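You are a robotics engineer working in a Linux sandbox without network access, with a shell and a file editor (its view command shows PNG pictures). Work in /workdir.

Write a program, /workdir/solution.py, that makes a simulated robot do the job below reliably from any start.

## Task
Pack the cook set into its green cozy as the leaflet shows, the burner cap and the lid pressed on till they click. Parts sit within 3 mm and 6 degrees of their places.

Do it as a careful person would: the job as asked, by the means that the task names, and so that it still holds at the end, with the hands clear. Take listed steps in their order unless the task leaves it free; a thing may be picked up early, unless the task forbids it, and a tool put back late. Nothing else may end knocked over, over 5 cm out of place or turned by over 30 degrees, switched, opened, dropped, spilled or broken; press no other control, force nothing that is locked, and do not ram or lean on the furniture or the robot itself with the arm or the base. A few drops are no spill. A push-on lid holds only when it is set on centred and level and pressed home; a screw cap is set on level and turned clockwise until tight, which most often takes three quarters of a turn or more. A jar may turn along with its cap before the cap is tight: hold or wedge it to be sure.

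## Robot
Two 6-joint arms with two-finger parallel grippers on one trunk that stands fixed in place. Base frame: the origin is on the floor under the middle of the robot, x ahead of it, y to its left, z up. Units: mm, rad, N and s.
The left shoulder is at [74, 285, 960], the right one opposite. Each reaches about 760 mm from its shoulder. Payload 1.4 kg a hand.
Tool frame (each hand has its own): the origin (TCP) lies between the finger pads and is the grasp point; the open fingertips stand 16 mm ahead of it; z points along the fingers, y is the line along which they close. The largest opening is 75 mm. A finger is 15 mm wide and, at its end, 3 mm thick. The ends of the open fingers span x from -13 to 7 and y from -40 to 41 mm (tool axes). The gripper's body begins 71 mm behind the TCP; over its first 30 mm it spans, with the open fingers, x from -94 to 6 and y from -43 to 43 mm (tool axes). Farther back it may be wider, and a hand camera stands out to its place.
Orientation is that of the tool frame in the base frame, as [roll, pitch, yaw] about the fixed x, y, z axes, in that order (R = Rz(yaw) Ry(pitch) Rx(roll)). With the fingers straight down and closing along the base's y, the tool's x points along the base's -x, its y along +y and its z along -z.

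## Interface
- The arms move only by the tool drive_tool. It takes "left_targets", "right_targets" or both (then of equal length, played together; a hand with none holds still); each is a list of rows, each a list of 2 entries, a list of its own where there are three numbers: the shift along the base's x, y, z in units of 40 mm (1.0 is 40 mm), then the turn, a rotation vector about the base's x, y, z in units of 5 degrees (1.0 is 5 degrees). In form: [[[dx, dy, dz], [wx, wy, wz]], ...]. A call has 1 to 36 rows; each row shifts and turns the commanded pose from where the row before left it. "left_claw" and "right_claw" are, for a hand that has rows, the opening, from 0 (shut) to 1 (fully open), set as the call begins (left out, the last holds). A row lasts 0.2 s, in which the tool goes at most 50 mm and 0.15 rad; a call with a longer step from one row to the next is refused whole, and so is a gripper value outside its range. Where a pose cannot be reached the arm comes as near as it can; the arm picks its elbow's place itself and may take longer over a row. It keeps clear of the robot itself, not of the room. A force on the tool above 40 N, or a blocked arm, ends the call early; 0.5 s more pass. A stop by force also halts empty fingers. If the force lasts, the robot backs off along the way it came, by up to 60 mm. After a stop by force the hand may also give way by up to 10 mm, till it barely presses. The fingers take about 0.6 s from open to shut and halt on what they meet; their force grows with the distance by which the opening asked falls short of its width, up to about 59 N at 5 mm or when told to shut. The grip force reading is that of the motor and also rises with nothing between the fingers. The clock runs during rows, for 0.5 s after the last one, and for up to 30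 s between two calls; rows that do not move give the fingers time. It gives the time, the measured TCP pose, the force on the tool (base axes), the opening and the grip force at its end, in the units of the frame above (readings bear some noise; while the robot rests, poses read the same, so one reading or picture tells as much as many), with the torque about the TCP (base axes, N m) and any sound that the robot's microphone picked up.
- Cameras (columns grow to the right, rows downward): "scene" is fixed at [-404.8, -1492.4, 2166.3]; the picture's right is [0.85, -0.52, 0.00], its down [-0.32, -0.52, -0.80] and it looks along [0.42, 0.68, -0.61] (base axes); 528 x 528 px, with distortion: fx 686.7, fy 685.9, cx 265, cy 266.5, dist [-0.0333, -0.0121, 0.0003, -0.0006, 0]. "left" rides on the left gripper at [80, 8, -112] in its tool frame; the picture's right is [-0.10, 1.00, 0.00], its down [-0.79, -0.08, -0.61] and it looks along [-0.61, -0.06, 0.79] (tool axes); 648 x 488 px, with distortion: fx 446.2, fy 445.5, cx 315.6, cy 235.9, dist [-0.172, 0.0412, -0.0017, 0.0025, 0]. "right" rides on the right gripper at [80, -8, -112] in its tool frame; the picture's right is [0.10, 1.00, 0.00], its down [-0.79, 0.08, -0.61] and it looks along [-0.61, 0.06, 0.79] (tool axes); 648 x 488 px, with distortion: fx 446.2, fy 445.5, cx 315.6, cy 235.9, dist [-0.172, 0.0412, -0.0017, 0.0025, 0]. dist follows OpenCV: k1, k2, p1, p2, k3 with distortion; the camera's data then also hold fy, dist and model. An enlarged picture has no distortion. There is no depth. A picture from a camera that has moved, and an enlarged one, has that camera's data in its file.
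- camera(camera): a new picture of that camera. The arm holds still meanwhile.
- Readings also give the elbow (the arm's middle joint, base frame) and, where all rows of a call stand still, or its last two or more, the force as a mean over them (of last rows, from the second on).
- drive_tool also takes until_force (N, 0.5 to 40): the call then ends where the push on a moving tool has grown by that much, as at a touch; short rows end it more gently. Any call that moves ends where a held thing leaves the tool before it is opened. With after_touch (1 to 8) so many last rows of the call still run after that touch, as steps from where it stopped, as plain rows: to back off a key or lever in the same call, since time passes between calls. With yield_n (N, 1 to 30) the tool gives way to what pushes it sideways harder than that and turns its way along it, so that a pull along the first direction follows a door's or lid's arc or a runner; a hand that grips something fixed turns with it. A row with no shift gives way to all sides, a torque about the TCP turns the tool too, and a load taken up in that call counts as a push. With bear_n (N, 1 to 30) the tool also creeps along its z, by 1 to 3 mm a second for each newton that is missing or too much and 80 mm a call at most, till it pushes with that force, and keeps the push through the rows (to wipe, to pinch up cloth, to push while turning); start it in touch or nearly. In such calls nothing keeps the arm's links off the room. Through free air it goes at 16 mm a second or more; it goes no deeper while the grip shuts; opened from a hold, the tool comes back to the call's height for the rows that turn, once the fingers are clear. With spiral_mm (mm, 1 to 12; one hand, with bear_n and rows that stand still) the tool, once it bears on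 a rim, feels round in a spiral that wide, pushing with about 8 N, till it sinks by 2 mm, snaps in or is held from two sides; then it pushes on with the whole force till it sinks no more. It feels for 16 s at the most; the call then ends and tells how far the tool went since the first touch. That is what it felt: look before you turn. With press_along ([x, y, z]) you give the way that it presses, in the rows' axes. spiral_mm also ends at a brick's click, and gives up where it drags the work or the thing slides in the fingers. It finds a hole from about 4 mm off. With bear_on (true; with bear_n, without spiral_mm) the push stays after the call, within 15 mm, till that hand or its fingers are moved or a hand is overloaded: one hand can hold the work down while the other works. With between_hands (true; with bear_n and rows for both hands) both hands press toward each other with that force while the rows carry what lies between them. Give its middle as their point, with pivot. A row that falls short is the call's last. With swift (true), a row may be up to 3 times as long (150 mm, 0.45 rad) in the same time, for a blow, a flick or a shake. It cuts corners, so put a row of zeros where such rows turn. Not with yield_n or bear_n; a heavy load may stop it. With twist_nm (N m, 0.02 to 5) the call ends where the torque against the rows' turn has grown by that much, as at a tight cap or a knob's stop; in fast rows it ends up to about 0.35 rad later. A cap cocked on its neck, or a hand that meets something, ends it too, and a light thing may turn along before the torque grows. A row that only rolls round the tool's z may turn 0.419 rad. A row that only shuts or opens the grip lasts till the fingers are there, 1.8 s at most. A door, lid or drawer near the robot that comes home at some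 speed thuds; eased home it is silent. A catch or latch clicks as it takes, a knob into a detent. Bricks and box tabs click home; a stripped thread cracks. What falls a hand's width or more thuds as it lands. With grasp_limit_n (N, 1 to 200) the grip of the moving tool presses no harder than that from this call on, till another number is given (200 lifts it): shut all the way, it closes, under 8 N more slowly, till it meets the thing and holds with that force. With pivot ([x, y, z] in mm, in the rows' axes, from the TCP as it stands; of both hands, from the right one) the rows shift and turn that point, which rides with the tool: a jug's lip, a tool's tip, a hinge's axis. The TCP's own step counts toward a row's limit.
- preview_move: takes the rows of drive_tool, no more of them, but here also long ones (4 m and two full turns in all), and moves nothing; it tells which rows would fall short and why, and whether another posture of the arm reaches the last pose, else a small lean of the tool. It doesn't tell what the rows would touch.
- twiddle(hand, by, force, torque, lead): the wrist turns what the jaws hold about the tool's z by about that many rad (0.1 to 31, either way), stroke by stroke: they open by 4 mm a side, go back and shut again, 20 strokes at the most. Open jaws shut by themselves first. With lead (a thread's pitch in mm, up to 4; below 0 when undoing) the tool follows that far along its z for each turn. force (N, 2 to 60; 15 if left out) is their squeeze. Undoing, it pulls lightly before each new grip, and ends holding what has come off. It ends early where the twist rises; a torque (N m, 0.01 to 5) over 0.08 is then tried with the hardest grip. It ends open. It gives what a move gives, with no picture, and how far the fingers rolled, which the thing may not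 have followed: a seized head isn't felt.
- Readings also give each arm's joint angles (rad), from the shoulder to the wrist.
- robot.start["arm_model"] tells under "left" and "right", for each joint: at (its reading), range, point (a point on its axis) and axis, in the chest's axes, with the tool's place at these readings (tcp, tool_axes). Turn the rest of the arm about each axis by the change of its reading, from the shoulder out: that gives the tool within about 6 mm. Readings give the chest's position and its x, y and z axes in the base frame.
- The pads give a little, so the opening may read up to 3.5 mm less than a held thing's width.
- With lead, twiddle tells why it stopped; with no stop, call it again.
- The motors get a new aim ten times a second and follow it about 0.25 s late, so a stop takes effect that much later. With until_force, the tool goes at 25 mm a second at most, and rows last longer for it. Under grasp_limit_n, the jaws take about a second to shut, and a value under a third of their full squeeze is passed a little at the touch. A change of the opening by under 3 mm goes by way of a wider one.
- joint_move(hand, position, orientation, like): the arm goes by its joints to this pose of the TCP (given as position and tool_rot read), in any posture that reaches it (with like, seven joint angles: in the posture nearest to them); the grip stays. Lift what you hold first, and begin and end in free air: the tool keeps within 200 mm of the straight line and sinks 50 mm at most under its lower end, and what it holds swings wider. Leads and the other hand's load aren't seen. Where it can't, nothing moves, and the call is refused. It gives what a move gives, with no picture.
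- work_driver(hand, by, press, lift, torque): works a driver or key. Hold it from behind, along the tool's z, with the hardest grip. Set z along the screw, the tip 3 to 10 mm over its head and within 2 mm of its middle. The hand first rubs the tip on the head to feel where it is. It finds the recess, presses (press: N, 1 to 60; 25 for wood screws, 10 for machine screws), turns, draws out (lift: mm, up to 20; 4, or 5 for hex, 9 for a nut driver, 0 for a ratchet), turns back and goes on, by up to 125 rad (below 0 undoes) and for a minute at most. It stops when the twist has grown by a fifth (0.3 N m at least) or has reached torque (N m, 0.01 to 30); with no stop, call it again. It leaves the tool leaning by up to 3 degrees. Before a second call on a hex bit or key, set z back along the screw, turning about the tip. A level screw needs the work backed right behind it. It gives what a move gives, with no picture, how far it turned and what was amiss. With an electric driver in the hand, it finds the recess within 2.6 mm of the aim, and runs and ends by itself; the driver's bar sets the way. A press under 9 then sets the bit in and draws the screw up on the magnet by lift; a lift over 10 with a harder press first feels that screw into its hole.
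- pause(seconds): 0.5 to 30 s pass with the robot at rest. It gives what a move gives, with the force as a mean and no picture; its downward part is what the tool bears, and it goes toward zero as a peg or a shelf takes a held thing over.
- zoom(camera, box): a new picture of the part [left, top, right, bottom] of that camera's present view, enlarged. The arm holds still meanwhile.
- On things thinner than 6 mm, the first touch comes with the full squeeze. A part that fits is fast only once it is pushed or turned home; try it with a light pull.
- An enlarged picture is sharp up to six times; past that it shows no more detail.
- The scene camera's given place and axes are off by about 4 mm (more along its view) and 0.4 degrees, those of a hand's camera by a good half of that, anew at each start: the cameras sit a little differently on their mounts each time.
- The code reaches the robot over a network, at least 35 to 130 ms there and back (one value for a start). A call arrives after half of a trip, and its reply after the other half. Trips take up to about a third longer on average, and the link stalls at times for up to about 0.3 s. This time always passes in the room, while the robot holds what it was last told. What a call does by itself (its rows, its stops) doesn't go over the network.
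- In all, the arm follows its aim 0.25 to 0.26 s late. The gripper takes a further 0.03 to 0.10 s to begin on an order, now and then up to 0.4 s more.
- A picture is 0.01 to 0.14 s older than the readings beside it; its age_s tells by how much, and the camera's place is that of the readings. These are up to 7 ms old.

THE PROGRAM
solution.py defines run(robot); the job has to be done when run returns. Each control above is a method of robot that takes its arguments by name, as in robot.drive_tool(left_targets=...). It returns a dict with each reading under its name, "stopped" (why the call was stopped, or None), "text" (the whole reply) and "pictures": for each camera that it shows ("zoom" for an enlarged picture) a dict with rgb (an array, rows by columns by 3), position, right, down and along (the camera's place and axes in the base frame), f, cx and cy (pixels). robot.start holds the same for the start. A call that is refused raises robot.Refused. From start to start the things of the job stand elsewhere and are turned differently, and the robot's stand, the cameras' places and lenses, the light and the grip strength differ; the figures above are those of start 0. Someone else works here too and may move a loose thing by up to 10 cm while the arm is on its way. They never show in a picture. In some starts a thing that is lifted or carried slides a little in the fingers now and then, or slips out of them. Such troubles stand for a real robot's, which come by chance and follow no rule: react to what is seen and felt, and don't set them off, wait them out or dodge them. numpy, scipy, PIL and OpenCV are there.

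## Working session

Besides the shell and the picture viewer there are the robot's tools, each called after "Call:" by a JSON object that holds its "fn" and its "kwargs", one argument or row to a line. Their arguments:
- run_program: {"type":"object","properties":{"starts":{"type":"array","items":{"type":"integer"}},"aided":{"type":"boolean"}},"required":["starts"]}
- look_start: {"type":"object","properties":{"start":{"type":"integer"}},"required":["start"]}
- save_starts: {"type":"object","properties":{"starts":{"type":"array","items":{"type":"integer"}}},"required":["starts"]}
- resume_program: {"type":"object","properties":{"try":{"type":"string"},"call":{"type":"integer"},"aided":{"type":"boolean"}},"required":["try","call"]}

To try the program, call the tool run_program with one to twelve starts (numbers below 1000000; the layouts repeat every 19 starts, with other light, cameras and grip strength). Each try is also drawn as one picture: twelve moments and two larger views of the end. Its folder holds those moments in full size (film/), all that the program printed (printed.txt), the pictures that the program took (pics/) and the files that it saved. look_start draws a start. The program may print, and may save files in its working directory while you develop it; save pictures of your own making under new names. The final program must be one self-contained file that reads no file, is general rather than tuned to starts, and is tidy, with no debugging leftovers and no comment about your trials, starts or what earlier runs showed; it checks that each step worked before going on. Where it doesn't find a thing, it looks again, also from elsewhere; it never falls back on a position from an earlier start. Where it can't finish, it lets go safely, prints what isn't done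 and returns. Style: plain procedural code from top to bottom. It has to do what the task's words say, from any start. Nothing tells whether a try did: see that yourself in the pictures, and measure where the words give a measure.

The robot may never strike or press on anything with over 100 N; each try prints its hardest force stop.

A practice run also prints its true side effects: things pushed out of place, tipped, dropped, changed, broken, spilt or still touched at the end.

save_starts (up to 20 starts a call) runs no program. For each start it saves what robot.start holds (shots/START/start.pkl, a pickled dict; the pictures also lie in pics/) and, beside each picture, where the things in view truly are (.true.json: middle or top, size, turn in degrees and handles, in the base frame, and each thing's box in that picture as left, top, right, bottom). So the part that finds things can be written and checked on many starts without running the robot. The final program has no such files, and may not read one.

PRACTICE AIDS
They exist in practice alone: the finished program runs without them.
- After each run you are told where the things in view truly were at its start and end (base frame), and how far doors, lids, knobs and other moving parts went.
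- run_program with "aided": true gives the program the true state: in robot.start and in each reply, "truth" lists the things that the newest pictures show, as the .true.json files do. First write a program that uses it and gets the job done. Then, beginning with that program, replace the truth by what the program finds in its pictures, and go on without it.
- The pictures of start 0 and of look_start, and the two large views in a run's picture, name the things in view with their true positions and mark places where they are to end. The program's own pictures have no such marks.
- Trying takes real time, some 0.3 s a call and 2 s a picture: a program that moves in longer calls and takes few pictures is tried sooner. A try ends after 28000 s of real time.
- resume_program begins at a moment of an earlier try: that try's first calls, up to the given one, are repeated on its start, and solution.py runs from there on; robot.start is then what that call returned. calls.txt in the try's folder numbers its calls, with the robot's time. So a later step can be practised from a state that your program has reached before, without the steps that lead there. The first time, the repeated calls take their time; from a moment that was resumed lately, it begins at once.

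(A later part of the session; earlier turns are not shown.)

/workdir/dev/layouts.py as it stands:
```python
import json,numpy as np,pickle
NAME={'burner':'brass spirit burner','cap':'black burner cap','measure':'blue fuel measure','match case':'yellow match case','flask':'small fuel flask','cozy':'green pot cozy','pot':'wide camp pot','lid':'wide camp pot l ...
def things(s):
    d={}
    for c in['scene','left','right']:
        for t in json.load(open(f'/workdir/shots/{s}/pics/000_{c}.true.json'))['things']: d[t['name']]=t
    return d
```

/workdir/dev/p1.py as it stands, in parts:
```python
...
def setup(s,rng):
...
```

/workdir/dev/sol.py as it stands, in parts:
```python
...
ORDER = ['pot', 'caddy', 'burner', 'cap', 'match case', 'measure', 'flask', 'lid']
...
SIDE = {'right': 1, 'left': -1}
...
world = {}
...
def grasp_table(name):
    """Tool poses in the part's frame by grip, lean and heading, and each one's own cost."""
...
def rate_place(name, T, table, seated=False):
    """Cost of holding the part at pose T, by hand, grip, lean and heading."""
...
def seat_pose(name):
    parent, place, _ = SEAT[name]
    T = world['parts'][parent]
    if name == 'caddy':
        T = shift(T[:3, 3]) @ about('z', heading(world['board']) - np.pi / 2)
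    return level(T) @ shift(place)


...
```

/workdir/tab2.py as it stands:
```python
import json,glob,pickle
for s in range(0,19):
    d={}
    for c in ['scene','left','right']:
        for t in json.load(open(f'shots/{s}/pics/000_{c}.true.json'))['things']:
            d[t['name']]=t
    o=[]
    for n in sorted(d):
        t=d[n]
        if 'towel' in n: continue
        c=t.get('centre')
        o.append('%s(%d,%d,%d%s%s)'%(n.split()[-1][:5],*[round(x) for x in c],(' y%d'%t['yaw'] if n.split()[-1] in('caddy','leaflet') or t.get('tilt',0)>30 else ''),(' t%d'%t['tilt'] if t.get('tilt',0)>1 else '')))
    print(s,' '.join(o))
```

```bash
cd /workdir && cat src/f_find.py src/g_track.py
```

```text
# ---------------------------------------------------------------- finding things

def circle_votes(pic, radius, height, count):
    """Likely middles of a level circle at this height: each edge pixel votes one radius to either side."""
    image = np.log(tones(pic)['blurred' if scale_at(pic, on_plane(pic, [[324, 150]], height)[0]) > 2.5 else 'sharp'])
    gx, gy = cv2.Sobel(image, -1, 1, 0), cv2.Sobel(image, -1, 0, 1)
    strongest = np.argmax(gx * gx + gy * gy, 2)[..., None]
    gx, gy = (np.take_along_axis(g, strongest, 2)[..., 0] for g in (gx, gy))
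    v, u = np.nonzero(cv2.Canny((gx * 1000).astype(np.int16), (gy * 1000).astype(np.int16), 70, 140, L2gradient=True) * pic['free'])
    if len(u) == 0:
        return []
    pixels = np.c_[u, v].astype(float)
    points = on_plane(pic, pixels, height)[:, :2]
    along = unit(on_plane(pic, pixels + unit(np.c_[-gy[v, u], gx[v, u]]), height)[:, :2] - points)
    across = radius * np.c_[-along[:, 1], along[:, 0]]
    centres = np.r_[points + across, points - across]
    weights = np.tile(np.linalg.norm(np.c_[points, np.full(len(u), height)] - camera_pose(pic)[:3, 3], axis=1), 2)
    votes, xs, ys = np.histogram2d(*centres.T, bins=[np.arange(150, 851, 2), np.arange(-700, 701, 2)], weights=weights)
    votes = cv2.GaussianBlur(votes, (0, 0), 1.5) - cv2.GaussianBlur(votes, (0, 0), 6)
    i, j = np.nonzero((votes == cv2.dilate(votes, np.ones((9, 9)))) & (votes > 0))
    return [np.array([xs[i[k]] + 1, ys[j[k]] + 1, height]) for k in np.argsort(-votes[i, j])[:count]]


def blobs(pic, colour, radius):
    """Pixels at the middles of the patches of a colour that are about as large as a disc of this radius."""
    mask = cv2.morphologyEx((tones(pic)['colour'][colour] & pic['free']).astype(np.uint8), cv2.MORPH_OPEN, np.ones((3, 3)))
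    _, _, stats, centres = cv2.connectedComponentsWithStats(mask)
    found = []
    for area, pixel in sorted(zip(stats[1:, 4], centres[1:].tolist()), reverse=True):
        point = on_plane(pic, [pixel], world['top'] + 20)[0]
        if 0.2 < area / (np.pi * (radius * scale_at(pic, point)) ** 2) < 5 and in_work_area(point):
            found.append(pixel)
    return found[:5]


def in_work_area(point):
    if 'leaflet' in world:
        x, y, _ = apply(inverse(world['leaflet']), point)
        if x > 30 and abs(y) < LEAFLET[1] / 2 - 10:
            return False
    return 170 < point[0] < 830 and abs(point[1] - world['board'][1, 3]) < WORK_AREA


def guesses(pic, name):
    """Poses at which the picture may show the part, a list for each likely spot."""
    spots = []
    if name not in SMALL or name == 'cap':
        radius, height = {'cozy': (75, 36), 'pot': (68.7, 66), 'caddy': (65.5, 2), 'lid': (71.5, 6), 'cap': (22, 9)}[name]
        for centre in circle_votes(pic, radius, world['top'] + height, 8):
            if in_work_area(centre):
                headings = np.arange(0, 360, 8) if name == 'caddy' else [0]
                spots.append([shift(centre - UP * height) @ about('z', np.radians(a)) for a in headings])
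    if name in SMALL:
        colour, low, high = PAINT[name][0]
        attitudes = [(0, 0)] + [(a, 20) for a in range(0, 360, 45)]
        if name != 'cap':
            attitudes += [(a, b) for a in range(0, 360, 20) for b in (60, 90)] + [(0, 180)]
        for pixel in blobs(pic, colour, 10.5 if name == 'flask' else RADIUS[name]):
            spot = []
            for marked in (21, 40) if name == 'measure' else [(low + high) / 2]:
                for bearing, lean in np.radians(attitudes):
                    rise = RADIUS[name] * np.sin(lean) + max(marked * np.cos(lean), (marked - HEIGHT[name]) * np.cos(lean))
                    floor = ground(on_plane(pic, [pixel], world['top'] + rise)[0])
                    spot.append(shift(on_plane(pic, [pixel], floor + rise)[0])
                                @ about('z', bearing) @ about('y', lean) @ shift(-UP * marked))
            spots.append(spot)
    return spots


def rested(name, T):
    """The nearest pose in which the part stands or lies flat on the board or the table."""
    centre, axis = middle(name, T), T[:3, 2]
    lying = abs(axis[2]) < 0.7
    flat = unit(axis * ([1, 1, 0] if lying else UP))
    centre[2] = ground(centre) + (RADIUS[name] if lying else HEIGHT[name] / 2)
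    spin = np.cross(axis, flat)
    attitude = turn(unit(spin) * np.arcsin(np.linalg.norm(spin))) @ shift(-T[:3, 3]) @ T
    return shift(centre) @ attitude @ shift(-UP * HEIGHT[name] / 2)


def plausibility(name, T):
    """A part that is neither upright nor flat on its side needs the board's edge or the leaflet to lean on."""
    centre, axis = middle(name, T), T[:3, 2]
    flat = rested(name, T)
    if np.linalg.norm(turn_between(T, flat)) < 0.045 and abs(T[2, 3] - flat[2, 3]) < 7:
        return 1.0 if axis[2] > -0.5 else 0.85
    outward = off_board(centre + unit(axis * [1, 1, 0])) - off_board(centre)
    if abs(off_board(centre)) < max(RADIUS[name], HEIGHT[name] / 2) + 8 and (outward > 0.6 or abs(axis[2]) < 0.7):
        return 0.96
    return 0.75


def refine(pic, name, guess, off, others=()):
    """Fits a loose part, both freely and as it would rest. Gives the surer result: how sure, and the pose."""
    slant = 15 if name in SMALL else 5
    T = fit(pic, SHAPE[name], guess, (15, 15, 6, slant, slant, 15), narrowing(pic, guess, off), others)
    flat = fit(pic, SHAPE[name], rested(name, T), (15, 15, 1, 0.3, 0.3, 15), narrowing(pic, guess, 1.5), others)
    return max([(likeness(pic, name, P, others) * plausibility(name, P), P) for P in (T, flat)], key=lambda item: item[0])


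def polish(pic, name, best, others=()):
    """Fits again from poses round the best one, in case that one hangs on a wrong edge."""
    rng = np.random.default_rng(0)
    for _ in range(8):
        centre = middle(name, best[1])
        nudge = shift(centre + rng.normal(0, 1.5, 3)) @ turn(rng.normal(0, 2.5 / RADIUS[name], 3)) @ shift(-centre)
        best = max(best, refine(pic, name, nudge @ best[1], 1.2, others), key=lambda item: item[0])
    return best


def search(pic, name, others=()):
    """How surely the picture shows the part, and the pose at which it does so best."""
    ranked = []
    for spot in guesses(pic, name):
        colours = [colour_score(pic, name, T, others) for T in (spot[:1] if name == 'caddy' else spot)]
        sigma = 2.5 * scale_at(pic, spot[0][:3, 3])
        rated = [(colour * edge_score(pic, SHAPE[name], T, others, sigma)[0] * plausibility(name, T), T)
                 for T, colour in zip(spot, np.resize(colours, len(spot))) if colour > max(0.15, 0.6 * max(colours))]
        ranked += sorted(rated, key=lambda item: -item[0])[:6]
    guessed = [T for _, T in sorted(ranked, key=lambda item: -item[0])[:7]]
    return max([(0.0, None)] + [refine(pic, name, T, 4, others) for T in guessed], key=lambda item: item[0])


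def find_board(pics):
    """The place where a rectangle of the board's size covers the most wood."""
    best = (-np.inf, None)
    grid = np.stack(np.meshgrid(np.arange(100, 850, 3.0), np.arange(-750, 750, 3.0), [world['top']], indexing='ij'), -1)[:, :, 0]
    wood = seen = 0
    for pic in pics:
        pixels = project(pic, apply(inverse(camera_pose(pic)), grid))
        free = sample(tones(pic)['free'], pixels)
        wood, seen = wood + (free & sample(pic['colour']['wood'], pixels)), seen + free
    evidence = ((wood - 0.2 * seen) / np.maximum(seen, 1)).astype(np.float32)
    for angle in np.arange(-10, 10.1, 0.5):
        spin = cv2.getRotationMatrix2D((250, 125), angle, 1)
        cover = cv2.blur(cv2.warpAffine(evidence, spin, evidence.shape[::-1]), (int(BOARD[1] / 3) | 1, int(BOARD[0] / 3) | 1),
                         borderType=cv2.BORDER_CONSTANT)
        if cover.max() > best[0]:
            i, j = np.unravel_index(cover.argmax(), cover.shape)
            column, row = cv2.invertAffineTransform(spin) @ [j, i, 1]
            best = (cover.max(), shift(grid[0, 0] + [3 * row, 3 * column, 0]) @ about('z', -np.radians(angle)))
    return best[1]


def find_leaflet(pics):
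    """The middle of the leaflet's lower edge, behind the board: inside that edge and its sides it is brighter."""
    half, slope = LEAFLET[1] / 2, unit(LEAFLET * [1, 0, 1])
    rim = [(np.array([0, y, 0]), slope) for y in np.linspace(-half, half, 14)]
    rim += [(slope * s + [0, side * half, 0], np.array([0, -side, 0])) for side in (1, -1) for s in np.linspace(15, 150, 6)]
    probes = np.array([[point + 7 * inward, point - 7 * inward] for point, inward in rim]).reshape(-1, 3)
    x, y, angle = np.meshgrid(np.arange(150, 250, 5), np.arange(-160, 161, 6), np.radians(np.arange(-10, 11, 2)))
    poses = (world['board'] @ shift(np.stack([x, y, 0 * x - BOARD[2]], -1)) @ about('z', angle)).reshape(-1, 4, 4)
    score = 0
    for pic in pics:
        pixels = project(pic, apply(inverse(camera_pose(pic)) @ poses, probes))
        light = sample(cv2.GaussianBlur(np.log(tones(pic)['sharp'][..., 2]), (0, 0), 4) * pic['free'], pixels).reshape(len(poses), -1, 2)
        score = score + ((light[..., 0] - light[..., 1]).clip(-0.3, 0.4) * (light > 0).all(-1)).sum(1)
    return poses[score.argmax()] @ shift([-10, 0, 0])


# ---------------------------------------------------------------- calibration

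def find_camera(pic):
    """Corrects the camera's place on its hand by the outline of the open fingers."""
    arm, half = arms[pic['hand']], pic['width'] / 2
    outer = [(6, 3.2, 14.5), (6, 4.4, 8), (6, 5.8, 0), (6, 8.1, -12), (6, 13.1, -24), (6, 18.2, -36)]
    inner = [(-4.4, 0.05, 15), (-13, 0.4, 8), (-21.1, 0.8, 0), (-29.4, 1.3, -10), (-37.9, 1.8, -20), (-46.7, 2.3, -30)]
    pieces = [(np.array(ends) + [0, half, 0]) * [1, side, 1] for side in (1, -1)
              for chain in (outer, inner, *[[(6, 0.6, 16), (6, 2.4, 16)]] * 2) for ends in zip(chain, chain[1:])]
    points = np.vstack([np.linspace(*ends, 6) for ends in pieces])
    tangents = np.vstack([np.tile(unit(ends[1] - ends[0]), (6, 1)) for ends in pieces])
    rotation = inverse(arm['mount'])[:3, :3]
    grey = np.log(tones(pic)['sharp']).mean(2)
    strength = cv2.GaussianBlur(np.hypot(cv2.Sobel(grey, -1, 1, 0), cv2.Sobel(grey, -1, 0, 1)), (0, 0), 1.5)
    offsets = np.stack(np.meshgrid(*[np.arange(-8, 8.1, 0.8)] * 3), -1).reshape(-1, 3)
    seen = apply(inverse(shift(offsets) @ arm['mount']), points[::2])
    offset = offsets[np.sqrt(sample(strength, project(pic, seen))).sum(1).argmax()]
    for sigma in (2, 1.5, 1, 1):
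        pixels, normals, misses, weights = match_edges(
            pic, apply(inverse(arm['mount']), points - offset), tangents @ rotation.T, sigma)

        def residuals(x):
            moved = project(pic, apply(inverse(arm['mount']), points - x)) - pixels
            return np.r_[((moved * normals).sum(1) - misses) * weights, 0.2 * x]

        offset = least_squares(residuals, offset, loss='soft_l1').x
    return offset


def find_cast(pics):
    """A camera's colour cast, from the wood of the board."""
    a, b, light = np.concatenate([np.array(chroma(pic, (0, 0))).reshape(3, -1) for pic in pics], 1)
    wood = (a > 0.03) & (a < 0.33) & (b > 0.17) & (b < 0.48) & (light > np.median(light))
    return np.array([np.median(a[wood]) - 0.17, np.median(b[wood]) - 0.31]) if wood.sum() > 1000 else np.zeros(2)


def add_sighting(pic, T, landmark=None, height=0.0):
    """Keeps a sighting of something that stands level at a height over the board, and on the landmark's spot."""
    world['sightings'].append((pic['hand'], pic['joints'], inverse(camera_pose(pic)) @ T, landmark, height))


def calibrate():
    """Finds the joint errors of both arms, and the board's height, that make all sightings agree."""
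    spread = np.r_[np.radians([0.5, 3, 3, 3, 3, 3]), np.radians([0.01, 0.3, 0.3, 1, 1, 0.5])]
    names = sorted({sighting[3] for sighting in world['sightings']} - {None})
    groups = {hand: [s for s in world['sightings'] if s[0] == hand] for hand in SIDE}

    def poses(x, k, hand):
        joints, seen = np.array([s[1] for s in groups[hand]]), np.array([s[2] for s in groups[hand]])
        return true_pose(hand, joints, x[12 * k:12 * k + 12] * spread) @ arms[hand]['camera'] @ seen

    def residuals(x):
        terms, spots = [x[:24], [(x[24] - world['top']) / 20]], {name: [] for name in names}
        for k, hand in enumerate(SIDE):
            for (_, _, seen, landmark, height), T in zip(groups[hand], poses(x, k, hand) if groups[hand] else []):
                trust = min(1, 300 / seen[2, 3]) ** 2
                terms += [trust * np.degrees(T[:2, 2]) / 0.4, [trust * (T[2, 3] - height - x[24]) / 1.2]]
                if landmark:
                    spots[landmark].append((trust, *T[:2, 3]))
        for spot in map(np.array, spots.values()):
            terms.append(((spot[:, 1:] - np.average(spot[:, 1:], 0, spot[:, 0] ** 2)) * spot[:, :1]).ravel() / 1.5)
        return np.concatenate(terms)

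    start = np.r_[[arms[hand]['calibration'] / spread for hand in SIDE]].ravel()
    x = least_squares(residuals, np.r_[start, world['top']], loss='soft_l1', f_scale=2, max_nfev=15).x
    for k, hand in enumerate(SIDE):
        arms[hand]['calibration'] = x[12 * k:12 * k + 12] * spread
    world['top'] = x[24]
    note('calib', len(world['sightings']), 'top', x[24], 'rms', np.sqrt((residuals(x)[25:] ** 2).mean()), *[np.degrees(a['calibration']) for a in arms.values()])  #dev


# ---------------------------------------------------------------- keeping track of the parts

def screens(pic, skip, near):
    """The shapes and poses of what may hide a part near this point."""
    found = [(SHAPE[name], T) for name, T in world['parts'].items()
             if name not in skip and np.linalg.norm((T[:3, 3] - near)[:2]) < RADIUS[name] + 130]
    if arms[pic['hand']]['holds'] and arms[pic['hand']]['holds'][0] not in skip:
        name, held = arms[pic['hand']]['holds']
        found.append((SHAPE[name], true_pose(pic['hand'], pic['joints']) @ held))
    return found


def taken(name, T):
    """Whether another part is known to be on this spot. A small part may well lie in a large one."""
    return any(np.linalg.norm((middle(name, T) - middle(other, P))[:2]) < 0.6 * max(RADIUS[name], RADIUS[other])
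               for other, P in world['parts'].items()
               if other != name and other not in world['packed'] and (name not in SMALL or other in SMALL))


def confirm(robot, name, T, hands=tuple(SIDE)):
    """Takes a close look at where the part may be, and keeps its pose if it is there."""
    facing = np.arctan2(T[1, 2], T[0, 2]) if name == 'measure' and abs(T[2, 2]) < 0.7 else None
    if facing is not None and np.cos(facing) < 0:
        facing += np.pi
    hand = look_at(robot, hands, middle(name, T), 200 + RADIUS[name], 30, facing)
    if hand is None:
        return False
    pic = photo(robot, hand, middle(name, T), RADIUS[name] + 45)
    hiding = screens(pic, [name], T[:3, 3])
    best = max(search(pic, name, hiding), refine(pic, name, T, 4, hiding), key=lambda item: item[0])
    score, T = polish(pic, name, best, hiding) if best[0] > 0.2 else best
    note('confirm', name, hand, pic['n'], score, versus(name, T), 'taken' if score > SURE and taken(name, T) else '')  #dev
    if score < SURE or taken(name, T):
        return False
    world['parts'][name] = T
    return True


def find_in(robot, name, pics):
    """Follows up the likeliest sightings of the part in these pictures."""
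    tried = []
    for score, T in sorted((search(pic, name) for pic in pics), key=lambda item: -item[0]):
        if score > 0.12 and len(tried) < 3 and not taken(name, T) and all(np.linalg.norm(T[:3, 3] - p) > 30 for p in tried):
            if confirm(robot, name, T):
                return True
            tried.append(T[:3, 3])
    return False


def overview(robot, hand, spots, distance, slant=25):
    """Pictures of these spots of the table; y counts outward on the hand's side."""
    return [photo(robot, hand) for x, y in spots
            if look_at(robot, [hand], (x, -SIDE[hand] * y, world['top']), distance, slant)]


def locate(robot, name):
    """Finds the part anew: where it was last seen, then round there, then all over the table."""
    last = world['parts'].pop(name, None)
    if last is not None:
        if confirm(robot, name, last):
            return True
        hand = look_at(robot, SIDE, middle(name, last), 380, 15)
        if hand and find_in(robot, name, [photo(robot, hand)]):
            return True
    sides = ['left', 'right'] if name in ('pot', 'lid') else ['right', 'left']
    return any(find_in(robot, name, overview(robot, hand, spots, distance, slant))
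               for spots, distance, slant in ((SURVEY, 400, 25), (SEARCH, 330, 10)) for hand in sides)


def check_surroundings(robot, hand, name):
    """Looks for other loose parts that have been moved next to this one."""
    pic = photo(robot, hand)
    for other in ORDER:
        if other != name and other not in world['packed']:
            score, T = search(pic, other)
            known = world['parts'].get(other)
            if score > SURE and not taken(other, T) and (known is None or np.linalg.norm(middle(other, T) - middle(other, known)) > 20):
                note('moved?', other, score, versus(other, T))  #dev
                confirm(robot, other, T)


def packed_shape():
    """The packed parts as one shape, in the cozy's frame."""
    shape = []
    for name in world['packed']:
        T = inverse(world['parts']['cozy']) @ world['parts'][name]
        for x, y, profile in SHAPE[name]:
            at = apply(T, [x, y, 0])
            shape.append((at[0], at[1], [(r, z + at[2]) for r, z in profile]))
    return shape


def move_packed(names, before, after):
    for name in names:
        world['parts'][name] = after @ inverse(before) @ world['parts'][name]


def track_packed(pic, off):
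    """Fits the packed parts to the picture: all together, then the cozy, the pot and the caddy by themselves,
    as there is play between them. Gives the share of their edges that the picture shows."""
    parts, packed, before = world['parts'], world['packed'], world['parts']['cozy']
    shape, hiding = packed_shape(), screens(pic, packed, before[:3, 3])
    after = fit(pic, shape, before, (off, off, off / 3, 0.5, 0.5, 1.5), narrowing(pic, before, off), hiding)
    score, length = edge_score(pic, shape, after, hiding, 1.5)
    if score < 0.25 or length < 60:
        return 0.0
    move_packed(packed, before, after)
    play = 0.5 if arms[pic['hand']]['holds'] else 2
    for k, name in enumerate(packed[:3]):
        before = parts[name]
        after = fit(pic, SHAPE[name], before, (play, play, 0.05, 0.02, 0.02, 2 * play), narrowing(pic, before, play),
                    screens(pic, [name], before[:3, 3]))
        move_packed([n for n in packed[k:] if n != 'lid'] if name == 'caddy' else [name], before, after)
    return score


def find_packed(pic):
    """Finds the packed parts in a picture, wherever they may have been moved."""
    before, shape = world['parts']['cozy'], packed_shape()
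    radius, height = (68.7, 69) if 'pot' in world['packed'] else (75, 36)
    turns = np.radians(np.arange(0, 360, 8) if 'caddy' in world['packed'] else [0])
    poses = [shift(centre - UP * height) @ about('z', heading(before) + angle)
             for centre in circle_votes(pic, radius, world['top'] + height, 3) for angle in turns
             if np.linalg.norm((centre - before[:3, 3])[:2]) < 130]
    sigma = 2 * scale_at(pic, before[:3, 3])
    move_packed(world['packed'], before, max([before] + poses, key=lambda T: edge_score(pic, shape, T, (), sigma)[0]))
    return track_packed(pic, 4)


def track_held(pic):
    """Fits the part in the hand to the picture, and gives how surely it is there. It is taken to have turned
    between the fingers only if that fits clearly better."""
    hand = pic['hand']
    (name, held), tool = arms[hand]['holds'], true_pose(hand, pic['joints'])
    hiding, axes = screens(pic, [name], tool[:3, 3]), tool[:3, :3]
    firm = (2, 2, 2, 1.5, 1.5, 1.5) if name in ('pot', 'caddy', 'lid') else (2, 1, 2, 0.2, 0.3, 0.2)
    T = fit(pic, SHAPE[name], tool @ held, firm, narrowing(pic, tool, 1.5), hiding, axes)
    best = (likeness(pic, name, T, hiding), T)
    firm_score = best[0]  #dev
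    for swing in np.radians([0, -12, 12, -25, 25]):
        guess = tool @ shift(PINCH) @ about('y', swing) @ shift(-PINCH) @ held
        T = fit(pic, SHAPE[name], guess, (5, 1, 5, 2, 9, 3), narrowing(pic, guess, 3), hiding, axes)
        best = max(best, (0.9 * likeness(pic, name, T, hiding), T), key=lambda item: item[0])
    score, T = best
    if score > 0.2:
        arms[hand]['holds'] = name, inverse(tool) @ T
    note('  held', pic['n'], firm_score, score, 'moved', (inverse(tool) @ T)[:3, 3] - held[:3, 3], np.degrees(turn_between(held, inverse(tool) @ T)))  #dev
    return score


def inspect(robot, hands):
    """Looks into the cozy and brings the packed parts' poses up to date. Gives the hand that saw them, or None."""
    for distance, slant in ((280, 30), (380, 25)):
        centre = middle('pot', world['parts']['cozy'])
        hand = look_at(robot, hands, centre, distance, slant) or look_at(robot, SIDE, centre, distance, slant)
        pic = photo(robot, hand, centre, 105) if distance < 300 else photo(robot, hand)
        score = track_packed(pic, 4) if distance < 300 else find_packed(pic)
        note('inspect', hand, pic['n'], score, relative())  #dev
        if score > 0.45:
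            world['inspected by'] = hand
            return hand
    return None


def is_seated(robot, hand, name):
    """Checks by sight that the part sits in its seat, and counts it as packed if so."""
    parts, known = world['parts'], dict(world['parts'])
    world['packed'].append(name)
    parts[name] = raised(level(parts[name]), seat_pose(name)[2, 3] - parts[name][2, 3])
    hand = inspect(robot, [hand])
    if hand:
        seat = seat_pose(name)
        pic = photo(robot, hand, middle(name, seat), RADIUS[name] + 25)
        hiding = screens(pic, [name], seat[:3, 3])
        fits = [fit(pic, SHAPE[name], raised(parts[name], up), (3, 3, 3, 3, 3, 4), narrowing(pic, seat, 2), hiding) for up in (0, 5, 12)]
        score, T = max([(likeness(pic, name, T, hiding), T) for T in fits], key=lambda item: item[0])
        miss = inverse(seat_pose(name)) @ T
        note('seated?', name, pic['n'], score, 'miss', miss[:3, 3], tilt(miss), 'yaw %.1f' % np.degrees(heading(miss)), relative(name))  #dev
        if score > 0.3 and np.linalg.norm(miss[:2, 3]) < (6 if name == 'pot' else 3) and abs(miss[2, 3]) < 3 and tilt(miss) < 5:
            return True
    world['packed'].remove(name)
    parts.update(known)
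    world['inspected by'] = None
    return False


def survey(robot):
    """Looks the table over, calibrates both arms on the cozy, and finds the parts. Tells if there is a cozy."""
    pics = []
    for hand, arm in arms.items():
        mine = overview(robot, hand, SURVEY, 400)
        arm['cast'] = find_cast(mine)
        arm['camera'] = shift(np.median([find_camera(dict(pic)) for pic in mine], 0)) @ arm['mount']
        pics += mine
    sightings = [(*search(pic, 'cozy'), pic) for pic in pics]
    score, cozy, _ = max(sightings, key=lambda item: item[0])
    if score < 0.2:
        return False
    world['board'] = shift([cozy[0, 3] - 25, cozy[1, 3], world['top']])
    world['leaflet'] = world['board'] @ shift([170, 0, -BOARD[2]])
    centre = middle('cozy', cozy)
    for hand in list(SIDE)[::-1]:
        outward = np.arctan2(centre[1] + 300 * SIDE[hand], centre[0] - 60)
        for aside, slant in ((-1, 20), (0, 50), (1, 20)):
            if look_at(robot, [hand], centre, 260, slant, outward + aside):
                pic = photo(robot, hand, centre, 115)
                sightings.append((*search(pic, 'cozy'), pic))
    for score, T, pic in sightings:
        if score > 0.5:
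            add_sighting(pic, fit(pic, SHAPE['cozy'], T, (30, 30, 30, 10, 10, 10), (3, 2, 1, 1)), 'cozy')
    note('cozy scores', *[s[0] for s in sightings])  #dev
    calibrate()
    world['board'] = find_board(pics)
    world['leaflet'] = find_leaflet(pics)
    for name in ['cozy', 'pot', 'lid', 'caddy', 'burner', 'match case', 'measure', 'flask', 'cap']:
        find_in(robot, name, pics) or locate(robot, name)
    return 'cozy' in world['parts']
```

```bash
cd /workdir && cat src/h_act.py src/z_dev.py build.py dev/p2.py dev/v.py; python3 tab2.py | head -60
```

```text
# ---------------------------------------------------------------- handling the parts

def lower(robot, hand, goal):
    """Glides down to a pose, with a light push if the tool hangs back. Gives how far above it the tool stays."""
    for push in (0, 2, 4):
        glide(robot, hand, goal, 2.5, push)
        lag = (arms[hand]['read'] - as_read(hand, goal))[:3, 3]
        note('    lag', lag)  #dev
        if lag[2] < 2.5:
            break
    if push:
        glide(robot, hand, goal, 4)
    return lag[2]


def lift(robot, hand, height):
    drive(robot, hand, line(arms[hand]['command'], aim_for(hand, raised(tool_pose(hand), height)), 8))


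def let_go(robot, hand, width):
    """Opens the fingers as far as there is room, and draws them up off the part."""
    arm, tool = arms[hand], tool_pose(hand)
    name, held = arm['holds']
    roomy = [more for more in (24, 18, 14, 10) if clearance(apply(tool, hand_points(width + more))) > 3]
    set_fingers(robot, hand, width + max(roomy, default=6))
    arm['holds'], arm['droop'], world['parts'][name] = None, np.zeros(6), tool @ held
    glide(robot, hand, raised(tool, 25), 4)
    lift(robot, hand, max(world['top'] + 80 - tool[2, 3], 10))


def reach_round(robot, hand, name, grasp, opening):
    """Steers the open fingers round the part by sight. Tells whether it was where it was expected."""
    parts = world['parts']
    planned = parts[name]
    if not travel(robot, hand, raised(planned @ grasp, 45), opening):
        return False
    for height in (12, 0):
        pic = photo(robot, hand, middle(name, parts[name]), RADIUS[name] + 40)
        hiding = screens(pic, [name], planned[:3, 3])
        T = fit(pic, SHAPE[name], parts[name], (8, 8, 2, 1, 1, 3), narrowing(pic, planned, 3 if height else 1.5), hiding)
        score = likeness(pic, name, T, hiding)
        note('  approach', pic['n'], score, 'moved', middle(name, T) - middle(name, parts[name]), np.degrees(turn_between(parts[name], T)))  #dev
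        if score < 0.3 or np.linalg.norm(middle(name, T) - middle(name, planned)) > 20:
            lift(robot, hand, 50)
            return False
        move_packed(world['packed'] if name in world['packed'] else [name], parts[name], T)
        if height:
            settle(robot, hand, raised(T @ grasp, height))
    lower(robot, hand, parts[name] @ grasp)
    return True


def gripped(name, held, grasp):
    """The part's pose in the tool's frame once the pads have squared it up and pushed it to their middle."""
    if name != 'pot':
        spin = np.cross(held[:3, 2], unit(held[:3, 2] * [1, 0, 1]))
        held = shift(PINCH) @ turn(spin) @ shift(-PINCH) @ held
    return shift([0, -apply(held @ grasp, PINCH)[1], 0]) @ held


def pick_up(robot, name, plan):
    """Grips the part and lifts it. Tells whether it is held."""
    hand, arm, parts = plan['hand'], arms[plan['hand']], world['parts']
    if not reach_round(robot, hand, name, plan['grasp'], pick_opening(plan['width'])):
        return False
    set_fingers(robot, hand, 0)
    held = inverse(tool_pose(hand)) @ parts.pop(name)
    note('  grip', 'width', arm['width'], 'off', (held @ plan['grasp'])[:3, 3])  #dev
    arm['holds'] = name, gripped(name, held, plan['grasp'])
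    lift(robot, hand, 30)
    return still_held(robot, hand, plan['width'])


def still_held(robot, hand, width):
    """Checks the grip by the fingers' opening and by sight. A hand that has lost its part opens and rises."""
    arm = arms[hand]
    name, held = arm['holds']
    T = tool_pose(hand) @ held
    if arm['width'] > width - 14 and track_held(photo(robot, hand, middle(name, T), RADIUS[name] + 25)) > 0.2:
        return True
    note('LOST', name, arm['width'])  #dev
    arm['holds'], arm['droop'], world['parts'][name] = None, np.zeros(6), rested(name, T)
    set_fingers(robot, hand, pick_opening(width))
    lift(robot, hand, 40)
    return False


def best_heading(name, hand, place, width):
    """The place, turned about the upright so that the hand gets there best with the part as it is held."""
    turns = np.radians(np.arange(0, 360, 5)) if name != 'caddy' else np.zeros(1)
    centre = middle(name, place)
    places = shift(centre) @ about('z', turns) @ shift(-centre) @ place
    cost = rate_poses(hand, places @ inverse(arms[hand]['holds'][1]), release_opening(width), 80, 0.5, 7, [name])
    cost += 0.3 * (1 - np.cos(turns))
    note('  heading', np.degrees(turns[cost.argmin()]), cost.min())  #dev
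    return places[cost.argmin()] if np.isfinite(cost.min()) else None


def set_down(robot, name, plan, place):
    """Puts the held part down on the board."""
    hand = plan['hand']
    goal = place @ inverse(arms[hand]['holds'][1])
    travel(robot, hand, raised(goal, 25))
    if still_held(robot, hand, plan['width']):
        goal = place @ inverse(arms[hand]['holds'][1])
        settle(robot, hand, raised(goal, 12))
        glide(robot, hand, raised(goal, -5), 2)
        let_go(robot, hand, plan['width'])


def steer(robot, name, plan, place):
    """Brings the held part straight over its seat by sight, first above the rim and then just above the
    seat's mouth. Gives the tool's pose with the part seated, or None."""
    hand, arm = plan['hand'], arms[plan['hand']]
    goal, off = place @ inverse(arm['holds'][1]), 3
    for height, within in ((rim_height() - place[2, 3] + 14, 3), (SEAT[name][2] + 6, 1)):
        for attempt in range(6):
            settle(robot, hand, raised(goal, height))
            part = tool_pose(hand) @ arm['holds'][1]
            pic = photo(robot, hand, part[:3, 3], 75) if name in SMALL else photo(robot, hand)
            if track_held(pic) < 0.2 and not still_held(robot, hand, plan['width']):
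                return None
            seen = track_packed(pic, off)
            if not seen:
                return None
            seat = seat_pose(name)
            seat = seat @ about('z', heading(place) - heading(seat))
            miss = inverse(raised(seat, height)) @ tool_pose(hand) @ arm['holds'][1]
            goal, off = seat @ inverse(arm['holds'][1]), 1.5
            note('  steer', pic['n'], seen, 'h', height, 'miss', seat[:3, :3] @ miss[:3, 3], tilt(miss), relative(name))  #dev
            if np.linalg.norm(miss[:2, 3]) < within + attempt / 4 and abs(miss[2, 3]) < 3 + within and tilt(miss) < 1 + within:
                break
        else:
            return None
    return goal


def rim_height():
    return max(world['parts'][name][2, 3] + HEIGHT[name] for name in world['packed'][:2])


def press_home(robot, hand, goal):
    """Presses the held cap or lid straight down, harder and harder. Tells whether it clicked."""
    for push in (5, 10, 16, 23, 30):
        reply = glide(robot, hand, goal, 5, push)
        note('  press', push, (arms[hand]['read'] - as_read(hand, goal))[:3, 3], np.degrees(turn_between(as_read(hand, goal), arms[hand]['read'])), np.array(reply[hand + '_ft_force']))  #dev
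        if 'click' in reply['text'] or reply['stopped']:
            break
    drive(robot, hand, line(arms[hand]['command'], aim_for(hand, goal), 12))
    return 'click' in reply['text']


def put_in(robot, name, plan, place):
    """Steers the held part over its seat, lowers it in and lets go. Tells whether it went home."""
    hand = plan['hand']
    goal = steer(robot, name, plan, place)
    if goal is None:
        return False
    glide(robot, hand, raised(goal, SEAT[name][2] - 4), 1)
    left = lower(robot, hand, raised(goal, -1))
    note('  lowered', left, relative(name))  #dev
    home = left < 6 and press_home(robot, hand, goal) if name in ('cap', 'lid') else left < 5
    if home:
        let_go(robot, hand, plan['width'])
    return home


def carry(robot, name, plan):
    """Takes the part where the plan says. If it won't go into its seat, it is put back. Tells whether it went in."""
    hand, arm, origin = plan['hand'], arms[plan['hand']], world['parts'][name]
    if not pick_up(robot, name, plan):
        return False
    for _ in range(3 * plan['seat']):
        place = best_heading(name, hand, seat_pose(name) @ about('z', heading(plan['place']) - heading(seat_pose(name))), plan['width'])
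        if place is None:
            break
        over = raised(place @ inverse(arm['holds'][1]), rim_height() - place[2, 3] + 22)
        if travel(robot, hand, over) and put_in(robot, name, plan, place):
            return True
        if not arm['holds'] or not still_held(robot, hand, plan['width']):
            return False
        glide(robot, hand, raised(tool_pose(hand), max(over[2, 3] - tool_pose(hand)[2, 3], 0)), 3)
    place = None if plan['seat'] else best_heading(name, hand, plan['place'], plan['width'])
    set_down(robot, name, plan, origin if place is None else place)
    return False


def pack(robot, name):
    """Takes a part to its seat, by as many carries as that needs. Tells whether it sits there."""
    for _ in range(DEV.get('tries', 7)):
        if not locate(robot, name):
            return False
        check_surroundings(robot, next(hand for hand in SIDE if not arms[hand]['parked']), name)
        plan = plan_carry(name, seat_pose(name))
        if plan is None:
            return False
        note('PLAN', name, plan['hand'], plan['seat'], plan['info'])  #dev
        if plan['seat'] and world['inspected by'] != plan['hand']:
            inspect(robot, [plan['hand']])
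        if carry(robot, name, plan) and is_seated(robot, plan['hand'], name):
            return True
    return False


def centre_pot(robot, limit):
    """Brings the pot to the middle of the cozy: the fingers close on its wall, or on the lid's knob, at the
    spot where that ought to be. Tells whether the pot is within the limit."""
    parts, name = world['parts'], 'lid' if 'lid' in world['packed'] else 'pot'
    table, own = grasp_table(name)
    for _ in range(4):
        offset = (parts['pot'] - parts['cozy'])[:3, 3] * [1, 1, 0]
        if np.linalg.norm(offset) < limit:
            return True
        centred = shift(-offset) @ parts[name]
        askew = 1 - np.abs((centred @ table)[..., :3, 1] @ unit(offset))
        cost = rate_place(name, centred, table, seated=True) + own + 20 * askew
        if np.isinf(cost.min()):
            break
        h, *grip = np.unravel_index(cost.argmin(), cost.shape)
        hand, opening = list(SIDE)[h], GRIPS[name][grip[0]][0] + 14
        note('CENTRE', hand, offset, cost.min(), askew[tuple(grip)])  #dev
        if reach_round(robot, hand, name, inverse(parts[name]) @ centred @ table[tuple(grip)], opening):
            set_fingers(robot, hand, 0, grasp_limit_n=7)
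            set_fingers(robot, hand, opening, grasp_limit_n=200)
            glide(robot, hand, raised(tool_pose(hand), 30), 4)
            move_packed(world['packed'][1:], parts[name], shift(-offset) @ parts[name])
        inspect(robot, [hand])
    return np.linalg.norm((parts['pot'] - parts['cozy'])[:2, 3]) < limit


def run(robot):
    world.update(top=749.0, board=shift([450, 0, 749]), parts={}, packed=[], sightings=[])
    world['inspected by'] = None
    for hand in list(SIDE)[::-1]:
        arms[hand] = {'calibration': np.zeros(12), 'holds': None, 'parked': False, 'droop': np.zeros(6),
                      'lens': robot.start['pictures'][hand], 'mask margin': 2.0}
    take_readings(robot.start)
    note_truth(robot.start)  #dev
    for arm in arms.values():
        arm['command'] = arm['read']
        arm['camera'] = arm['mount'] = inverse(arm['read']) @ given_pose(arm['lens'])
    if survey(robot):
        world['packed'].append('cozy')
        for name in ORDER:
            if name == 'lid':
                centre_pot(robot, 1.5)
            if not pack(robot, name):
                break
            if name == 'pot':
                centre_pot(robot, 2)
        if 'pot' in world['packed'] and not centre_pot(robot, 2.5):
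            print('The pot is not in the middle of the cozy.')
    for hand in SIDE:
        park(robot, hand)
    missing = [name for name in ORDER if name not in world['packed']]
    print('Not packed: ' + ', '.join(missing) if missing else 'The cook set is packed.')


# ---- dev
import pickle, time
DEV = {'log': None, 't': 0, 'pics': [], 'truth': {}, 'tries': 3}
NAME={'burner':'brass spirit burner','cap':'black burner cap','measure':'blue fuel measure','match case':'yellow match case','flask':'small fuel flask','cozy':'green pot cozy','pot':'wide camp pot','lid':'wide camp pot lid','caddy':'orange caddy'}
def fmt(x):
    if isinstance(x, np.ndarray): return '[' + ' '.join('%.1f' % v for v in x.ravel()) + ']'
    if isinstance(x, (float, np.floating)): return '%.2f' % x
    return str(x)
def note(*a):
    if DEV.get('stdout'): print(*map(fmt, a)); return
    if DEV['log'] is None: DEV['log'] = open('log.txt', 'w')
    print('%5.0f' % DEV['t'], *map(fmt, a), file=DEV['log'], flush=True)
def note_truth(reply):
    for t in reply.get('truth') or []: DEV['truth'][t['name']] = t
def note_reply(hand, reply):
    DEV['t'] = reply['t']; note_truth(reply)
    odd = {k: v for k, v in reply.items() if k not in ('t', 'text', 'pictures', 'truth', 'stopped') and not k.startswith(('left_', 'right_', 'chest')) and 'allow a turn' not in k and k != 'stops so far'}
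    if odd or reply['stopped']: note('REPLY', hand, reply['stopped'], odd)
def note_photo(pic, reply):
    note_truth(reply); DEV['n'] = pic['n'] = DEV.get('n', 0) + 1
    pic['truth'] = {t['name']: t for t in reply.get('truth') or []}
    import os; os.makedirs('p', exist_ok=True)
    d = {k: v for k, v in pic.items() if k != 'rgb'}; d['png'] = cv2.imencode('.png', pic['rgb'])[1]; d['tag'] = DEV.get('tag')
    d['arms'] = {h: {k: v for k, v in a.items() if k != 'lens'} for h, a in arms.items()}; d['world'] = {k: v for k, v in world.items() if k != 'sightings'}
    pickle.dump(d, open('p/%03d.pkl' % pic['n'], 'wb'))
def load_pic(f, restore=False):
    d = pickle.load(open(f, 'rb')); d['rgb'] = cv2.imdecode(d.pop('png'), 1)
    if restore: arms.update(d['arms']); world.clear(); world.update(d['world'])
    return d
def draw(pic, items, k=1):
    im = cv2.resize(pic['rgb'][..., ::-1], None, fx=k, fy=k, interpolation=cv2.INTER_CUBIC)
    for shape, T, *o in items:
        X = visible_edges(pic, shape, T, o[0] if o else ())[0]
        for u in project(pic, apply(inverse(camera_pose(pic)) @ T, X)): cv2.circle(im, tuple(int(x) for x in ((u + .5) * k * 4 - 2)), 3, (255, 255, 0), -1, cv2.LINE_AA, 2)
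    return im
def versus(name, T, truth=None):
    t = (truth or DEV['truth']).get(NAME[name])
    if not t or T is None: return 'no truth'
    s = fmt(middle(name, T) - t['centre']) + ' tilt %.1f/%d' % (tilt(T), t['tilt'])
    return s + (' yaw %.1f/%d' % (np.degrees(heading(T)), t['yaw']) if name == 'caddy' else '')
def relative(name=None):
    tr = DEV['truth']; c = lambda n: np.array(tr[NAME[n]]['centre'], float)
    if not tr: return ''
    try:
        if name in (None, 'pot'):
            return 'TRUE pot-cozy %s' % fmt((c('pot') - c('cozy'))[:2]) + (' est %s' % fmt((world['parts']['pot'] - world['parts']['cozy'])[:2, 3]) if 'pot' in world['packed'] else '')
        parent, place, _ = SEAT[name]; seat = c(parent) - UP * HEIGHT[parent] / 2 + apply(about('z', np.radians(tr[NAME[parent]]['yaw'])), place)
        return 'TRUE %s t%d' % (fmt(c(name) - UP * HEIGHT[name] / 2 - seat), tr[NAME[name]]['tilt'])
    except KeyError: return ''
import sys,glob,re
final='--final' in sys.argv
out=[a for a in sys.argv[1:] if not a.startswith('--')]
txt=''.join(open(f).read() for f in sorted(glob.glob('/workdir/src/[a-y]_*.py')))
if final: txt=''.join(l for l in txt.splitlines(True) if '#dev' not in l)
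else: txt+=open('/workdir/src/z_dev.py').read()
open(out[0] if out else '/workdir/solution.py','w').write(txt)
from p1 import *
np.set_printoptions(precision=1,suppress=True,linewidth=220)
for s in (15,1,18,9):
    setup(s,np.random.default_rng(0))
    for n in ORDER[:3]: world['parts'][n]=seat_pose(n)
    table,own=grasp_table('cap'); c=rate_place('cap',seat_pose('cap'),table,True)
    print(s,'lean',np.arange(-180,180,5)[31:47])
    for h in range(2):
        for g in range(2): print(list(SIDE)[h][0],g,c[h,g].min(-1)[31:47])
"""python3 dev/v.py run cols width n n n : pictures with the believed poses after they were taken"""
import sys; sys.path.insert(0,'/workdir/dev')
from sol import *
from show import sheet
import glob,os
run=glob.glob('/workdir/runs/'+sys.argv[1])[0]; ims=[]
for n in sys.argv[4:]:
    raw=n.endswith('r'); n=int(n.rstrip('r')); p=load_pic(f'{run}/p/{n:03d}.pkl',True)
    f=f'{run}/p/{n+1:03d}.pkl'; items=[]
    if os.path.exists(f) and not raw:
        holds=arms[p['hand']]['holds']; q=load_pic(f,True); a=arms[p['hand']]
        if not(holds and a['holds']): a['holds']=holds
        items=[(SHAPE[k],T,screens(p,[k],T[:3,3])) for k,T in world['parts'].items() if not(a['holds'] and k==a['holds'][0])]
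        if a['holds']: T=true_pose(p['hand'],p['joints'])@a['holds'][1]; items.append((SHAPE[a['holds'][0]],T,screens(p,[a['holds'][0]],T[:3,3])))
    im=draw(p,items); cv2.putText(im,str(n),(4,24),0,.9,(255,0,255),2); ims.append(im)
sheet(ims,int(sys.argv[2]),int(sys.argv[3]))
0 cap(747,-238,747) measu(453,-325,770) burne(531,-277,768) board(529,30,744) cozy(554,30,767) caddy(411,-207,775 y88) flask(414,47,774) pot(474,205,782) lid(565,413,761 t8) case(354,-107,751 y-90 t90)
1 cap(414,-263,756) measu(677,-198,761) burne(413,-340,768) board(379,30,744) leafl(668,114,873 y-85) cozy(404,30,767) caddy(311,-141,775 y10) flask(292,-15,774) pot(324,205,782) lid(405,394,761) case(244,-268,774)
2 cap(542,-94,756) measu(349,-223,770) burne(364,42,768) board(479,80,744) cozy(504,80,767) caddy(421,-86,775 y10) flask(660,-176,765 y125 t61) pot(399,297,782) lid(608,421,760 t6) case(361,-272,774)
3 cap(377,45,756) measu(301,-73,761) burne(550,-135,768) board(479,30,744) cozy(504,30,767) caddy(434,-150,775 y-90) flask(451,-279,774) pot(377,255,782) lid(629,384,758 t5) case(660,-230,751 y-97 t90)
4 cap(295,80,756) measu(488,-217,770) burne(460,14,768) board(429,130,744) leafl(700,120,873 y-93) cozy(454,130,767) caddy(330,-61,775 y78) flask(537,-89,774) pot(333,342,782) lid(528,448,761) case(559,90,774)
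5 cap(507,-313,756) measu(299,-276,753 y-79 t91) burne(645,-228,764 t17) board(479,30,744) cozy(504,30,767) caddy(354,-340,775 y90) flask(588,-312,774) pot(368,202,782) lid(602,352,761) case(370,-17,774)
6 cap(569,-394,747) measu(363,-310,770) burne(551,-223,768) board(429,30,744) cozy(454,30,767) caddy(383,-173,775 y-26) flask(258,-171,765) pot(374,205,782) lid(494,387,761) case(465,-313,774)
7 cap(565,-303,755 t24) measu(345,29,753 y88 t90) burne(458,-287,768) board(529,80,744) cozy(554,80,767) caddy(484,-100,775 y-90) flask(629,-207,774) pot(474,255,782) lid(659,430,759 t6) case(559,-203,774)
8 cap(308,-271,751 t12) measu(441,-368,770) burne(372,-68,768) board(479,-20,744) cozy(504,-20,767) caddy(492,-207,775 y-81) flask(370,-155,774) pot(357,161,782) lid(506,367,761 t7) case(598,-285,774)
9 cap(262,-290,752 t13) measu(324,-445,770) burne(516,-469,764 t15) board(429,-70,744) cozy(454,-70,767) caddy(407,-251,775 y-19) flask(368,-373,774) pot(374,105,782) lid(473,291,761) case(548,-328,774)
10 cap(366,-257,756) measu(377,92,770) burne(599,-153,768) board(479,80,744) cozy(504,80,767) caddy(369,-104,775 y104) flask(581,-266,774) pot(431,398,782) lid(645,409,759 t6) case(494,-275,774)
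11 cap(569,-346,756) measu(536,-207,770) burne(522,121,768) board(429,-20,744) cozy(454,-20,767) caddy(384,-200,775 y-90) flask(485,-457,756 y175 t90) pot(331,192,782) lid(577,294,761) case(435,-428,751 y-170 t90)
12 cap(520,-279,756) measu(330,-279,770) burne(519,-50,768) board(429,80,744) leafl(721,56,873 y-93) cozy(454,80,767) caddy(380,-136,775 y97) flask(415,-276,774) pot(330,255,782) lid(535,423,761 t5) case(534,-111,774)
13 cap(494,-148,756) measu(308,-26,770) burne(441,-365,764 t17) board(429,30,744) cozy(454,30,767) caddy(384,-150,775 y-90) flask(509,-279,774) pot(374,205,782) lid(493,401,761) case(266,-83,765)
14 cap(288,-326,756) measu(359,-347,770) burne(505,134,768) board(429,-20,744) leafl(720,-48,873 y-94) cozy(454,-20,767) caddy(384,-200,775 y-90) flask(354,-454,756 y-1 t90) pot(374,155,782) lid(550,335,759 t6) case(516,-367,774)
15 cap(514,-242,756) measu(425,-337,770) burne(593,-347,768) board(479,-20,744) cozy(504,-20,767) caddy(370,-188,775 y-98) flask(612,-176,774) pot(374,228,782) lid(574,300,761) case(444,-383,774)
16 cap(545,-319,756) measu(299,-153,761) burne(460,-232,768) board(479,-70,744) cozy(504,-70,767) caddy(501,-472,773 y-89 t6) flask(331,-411,774) pot(424,105,782) lid(497,277,761) case(394,-298,774)
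17 cap(275,-167,755 t22) measu(340,-153,770) burne(516,-176,768) board(429,130,744) cozy(454,130,767) caddy(334,-34,775 y85) flask(327,91,774) pot(361,293,782) lid(437,493,761) case(434,-295,765)
18 cap(441,-267,752 t14) measu(389,12,770) burne(587,276,768) board(529,130,744) cozy(554,130,767) caddy(645,-206,775 y21) flask(500,-241,774) pot(404,336,782) lid(687,462,759 t6) case(342,-183,751 y84 t90)
```

```bash
cd /workdir && cat dev/p1.py && python3 build.py dev/sol.py && cat > dev/p2.py <<'EOF'
from p1 import *
np.set_printoptions(precision=1,suppress=True,linewidth=220)
for s in (15,12,4):
    setup(s,np.random.default_rng(0))
    for n in ORDER[:3]: world['parts'][n]=seat_pose(n)
    table,own=grasp_table('cap'); c=rate_place('cap',seat_pose('cap'),table,True); p=rate_place('cap',world['parts']['cap'],table)
    print(s,'lean',np.arange(-180,180,5)[31:47])
    print('own',own[:,31:47,0])
    for h in range(1):
        for g in range(2): print(list(SIDE)[h][0],g,c[h,g].min(-1)[31:47]); print('  pick',p[h,g].min(-1)[31:47])
EOF
cd dev && OMP_NUM_THREADS=1 python3 p2.py
```

```text
import sys,time
from layouts import *
from sol import *
import sol
def setup(s,rng):
    d=things(s); world.clear(); world['top']=749.; world['parts']={}
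    b=d['cook set board']['centre']; world['board']=shift([b[0],b[1],749])
    lf=d.get('cook set leaflet',dict(centre=[b[0]+280,b[1]+(30 if s!=2 else -87)],yaw=-90))
    world['leaflet']=shift([*lf['centre'][:2],740])@about('z',np.radians(lf['yaw']+90))@shift([-96,0,0])
    for n,N in NAME.items():
        t=d[N]; ti=np.radians(t['tilt']); a=rng.uniform(0,6.28)
        if 1<t['tilt']<45:
            c=np.array(t['centre'],float); l=c-[b[0],b[1],0]
            a=(0 if l[0]>0 else np.pi) if abs(l[0])-150>abs(l[1])-380 else np.sign(l[1])*np.pi/2
        if s==2 and n=='flask': a=0
        R=about('z',a)@about('y',ti)@about('z',-a+np.radians(t['yaw']))
        world['parts'][n]=shift(t['centre'])@R@shift(-UP*HEIGHT[n]/2)
    for h in SIDE: arms[h]={'calibration':np.zeros(12)}
if __name__=='__main__':
  for s in map(int,sys.argv[1:]):
    setup(s,np.random.default_rng(s)); t0=time.time(); o=[]
    for n in ORDER:
        x=n[:4]+':'
        for k in range(5):
            p=plan_carry(n,seat_pose(n))
            if p is None: x+='NONE'; world['parts'][n]=seat_pose(n); break
            i=p['info'].split(); x+='%s%s%s'%(p['hand'][0].upper(),i[2],'' if i[0]=='g0' else "'")+('(%s)'%i[4] if p['seat'] else '>'); world['parts'][n]=p['place']
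            if p['seat']: break
        o.append(x)
    print(s,' '.join(o),'%.0fs'%(time.time()-t0),flush=True)
15 lean [-25 -20 -15 -10  -5   0   5  10  15  20  25  30  35  40  45  50]
own [[0.4 0.3 0.2 0.1 0.  0.  0.  0.  0.  0.1 0.2 0.3 0.4 0.6 0.7 0.9]
 [1.  0.9 0.8 0.7 0.6 0.6 0.6 0.6 0.6 0.7 0.8 0.9 1.  1.2 1.3 1.5]]
r 0 [inf inf 4.6 inf inf inf inf inf inf inf 3.  2.  1.9 1.8 1.8 1.9]
  pick [3.  2.5 2.  1.5 1.1 0.8 1.1 1.4 1.8 2.3 2.8 3.2 3.6 4.  4.2 inf]
r 1 [inf inf 5.  inf inf inf inf inf inf inf 3.3 2.  1.9 1.8 1.8 1.9]
  pick [0.7 0.6 0.5 0.4 0.4 0.4 0.4 0.4 0.3 0.3 0.5 0.7 0.8 1.  1.1 1.2]
12 lean [-25 -20 -15 -10  -5   0   5  10  15  20  25  30  35  40  45  50]
own [[0.4 0.3 0.2 0.1 0.  0.  0.  0.  0.  0.1 0.2 0.3 0.4 0.6 0.7 0.9]
 [1.  0.9 0.8 0.7 0.6 0.6 0.6 0.6 0.6 0.7 0.8 0.9 1.  1.2 1.3 1.5]]
r 0 [inf inf inf inf inf inf inf inf inf inf inf 2.2 2.  1.9 1.9 1.9]
  pick [3.  2.5 2.  1.5 1.1 0.8 1.1 1.4 1.8 2.3 2.8 3.2 3.6 4.  4.2 inf]
r 1 [inf inf inf inf inf inf inf inf inf inf inf 2.1 2.  1.9 1.9 1.9]
  pick [0.7 0.6 0.5 0.4 0.4 0.4 0.4 0.4 0.3 0.3 0.5 0.7 0.8 1.  1.1 1.2]
4 lean [-25 -20 -15 -10  -5   0   5  10  15  20  25  30  35  40  45  50]
own [[0.4 0.3 0.2 0.1 0.  0.  0.  0.  0.  0.1 0.2 0.3 0.4 0.6 0.7 0.9]
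 [1.  0.9 0.8 0.7 0.6 0.6 0.6 0.6 0.6 0.7 0.8 0.9 1.  1.2 1.3 1.5]]
r 0 [inf inf inf inf inf inf inf inf inf inf inf inf 3.7 2.1 2.  1.9]
  pick [3.  2.5 2.  1.5 1.1 0.8 1.1 1.4 1.8 2.3 2.8 3.2 3.6 4.  4.2 inf]
r 1 [inf inf inf inf inf inf inf inf inf inf inf inf 3.4 2.1 2.  1.9]
  pick [0.7 0.6 0.4 0.4 0.4 0.4 0.4 0.3 0.3 0.3 0.5 0.7 0.8 1.  1.1 1.2]
```

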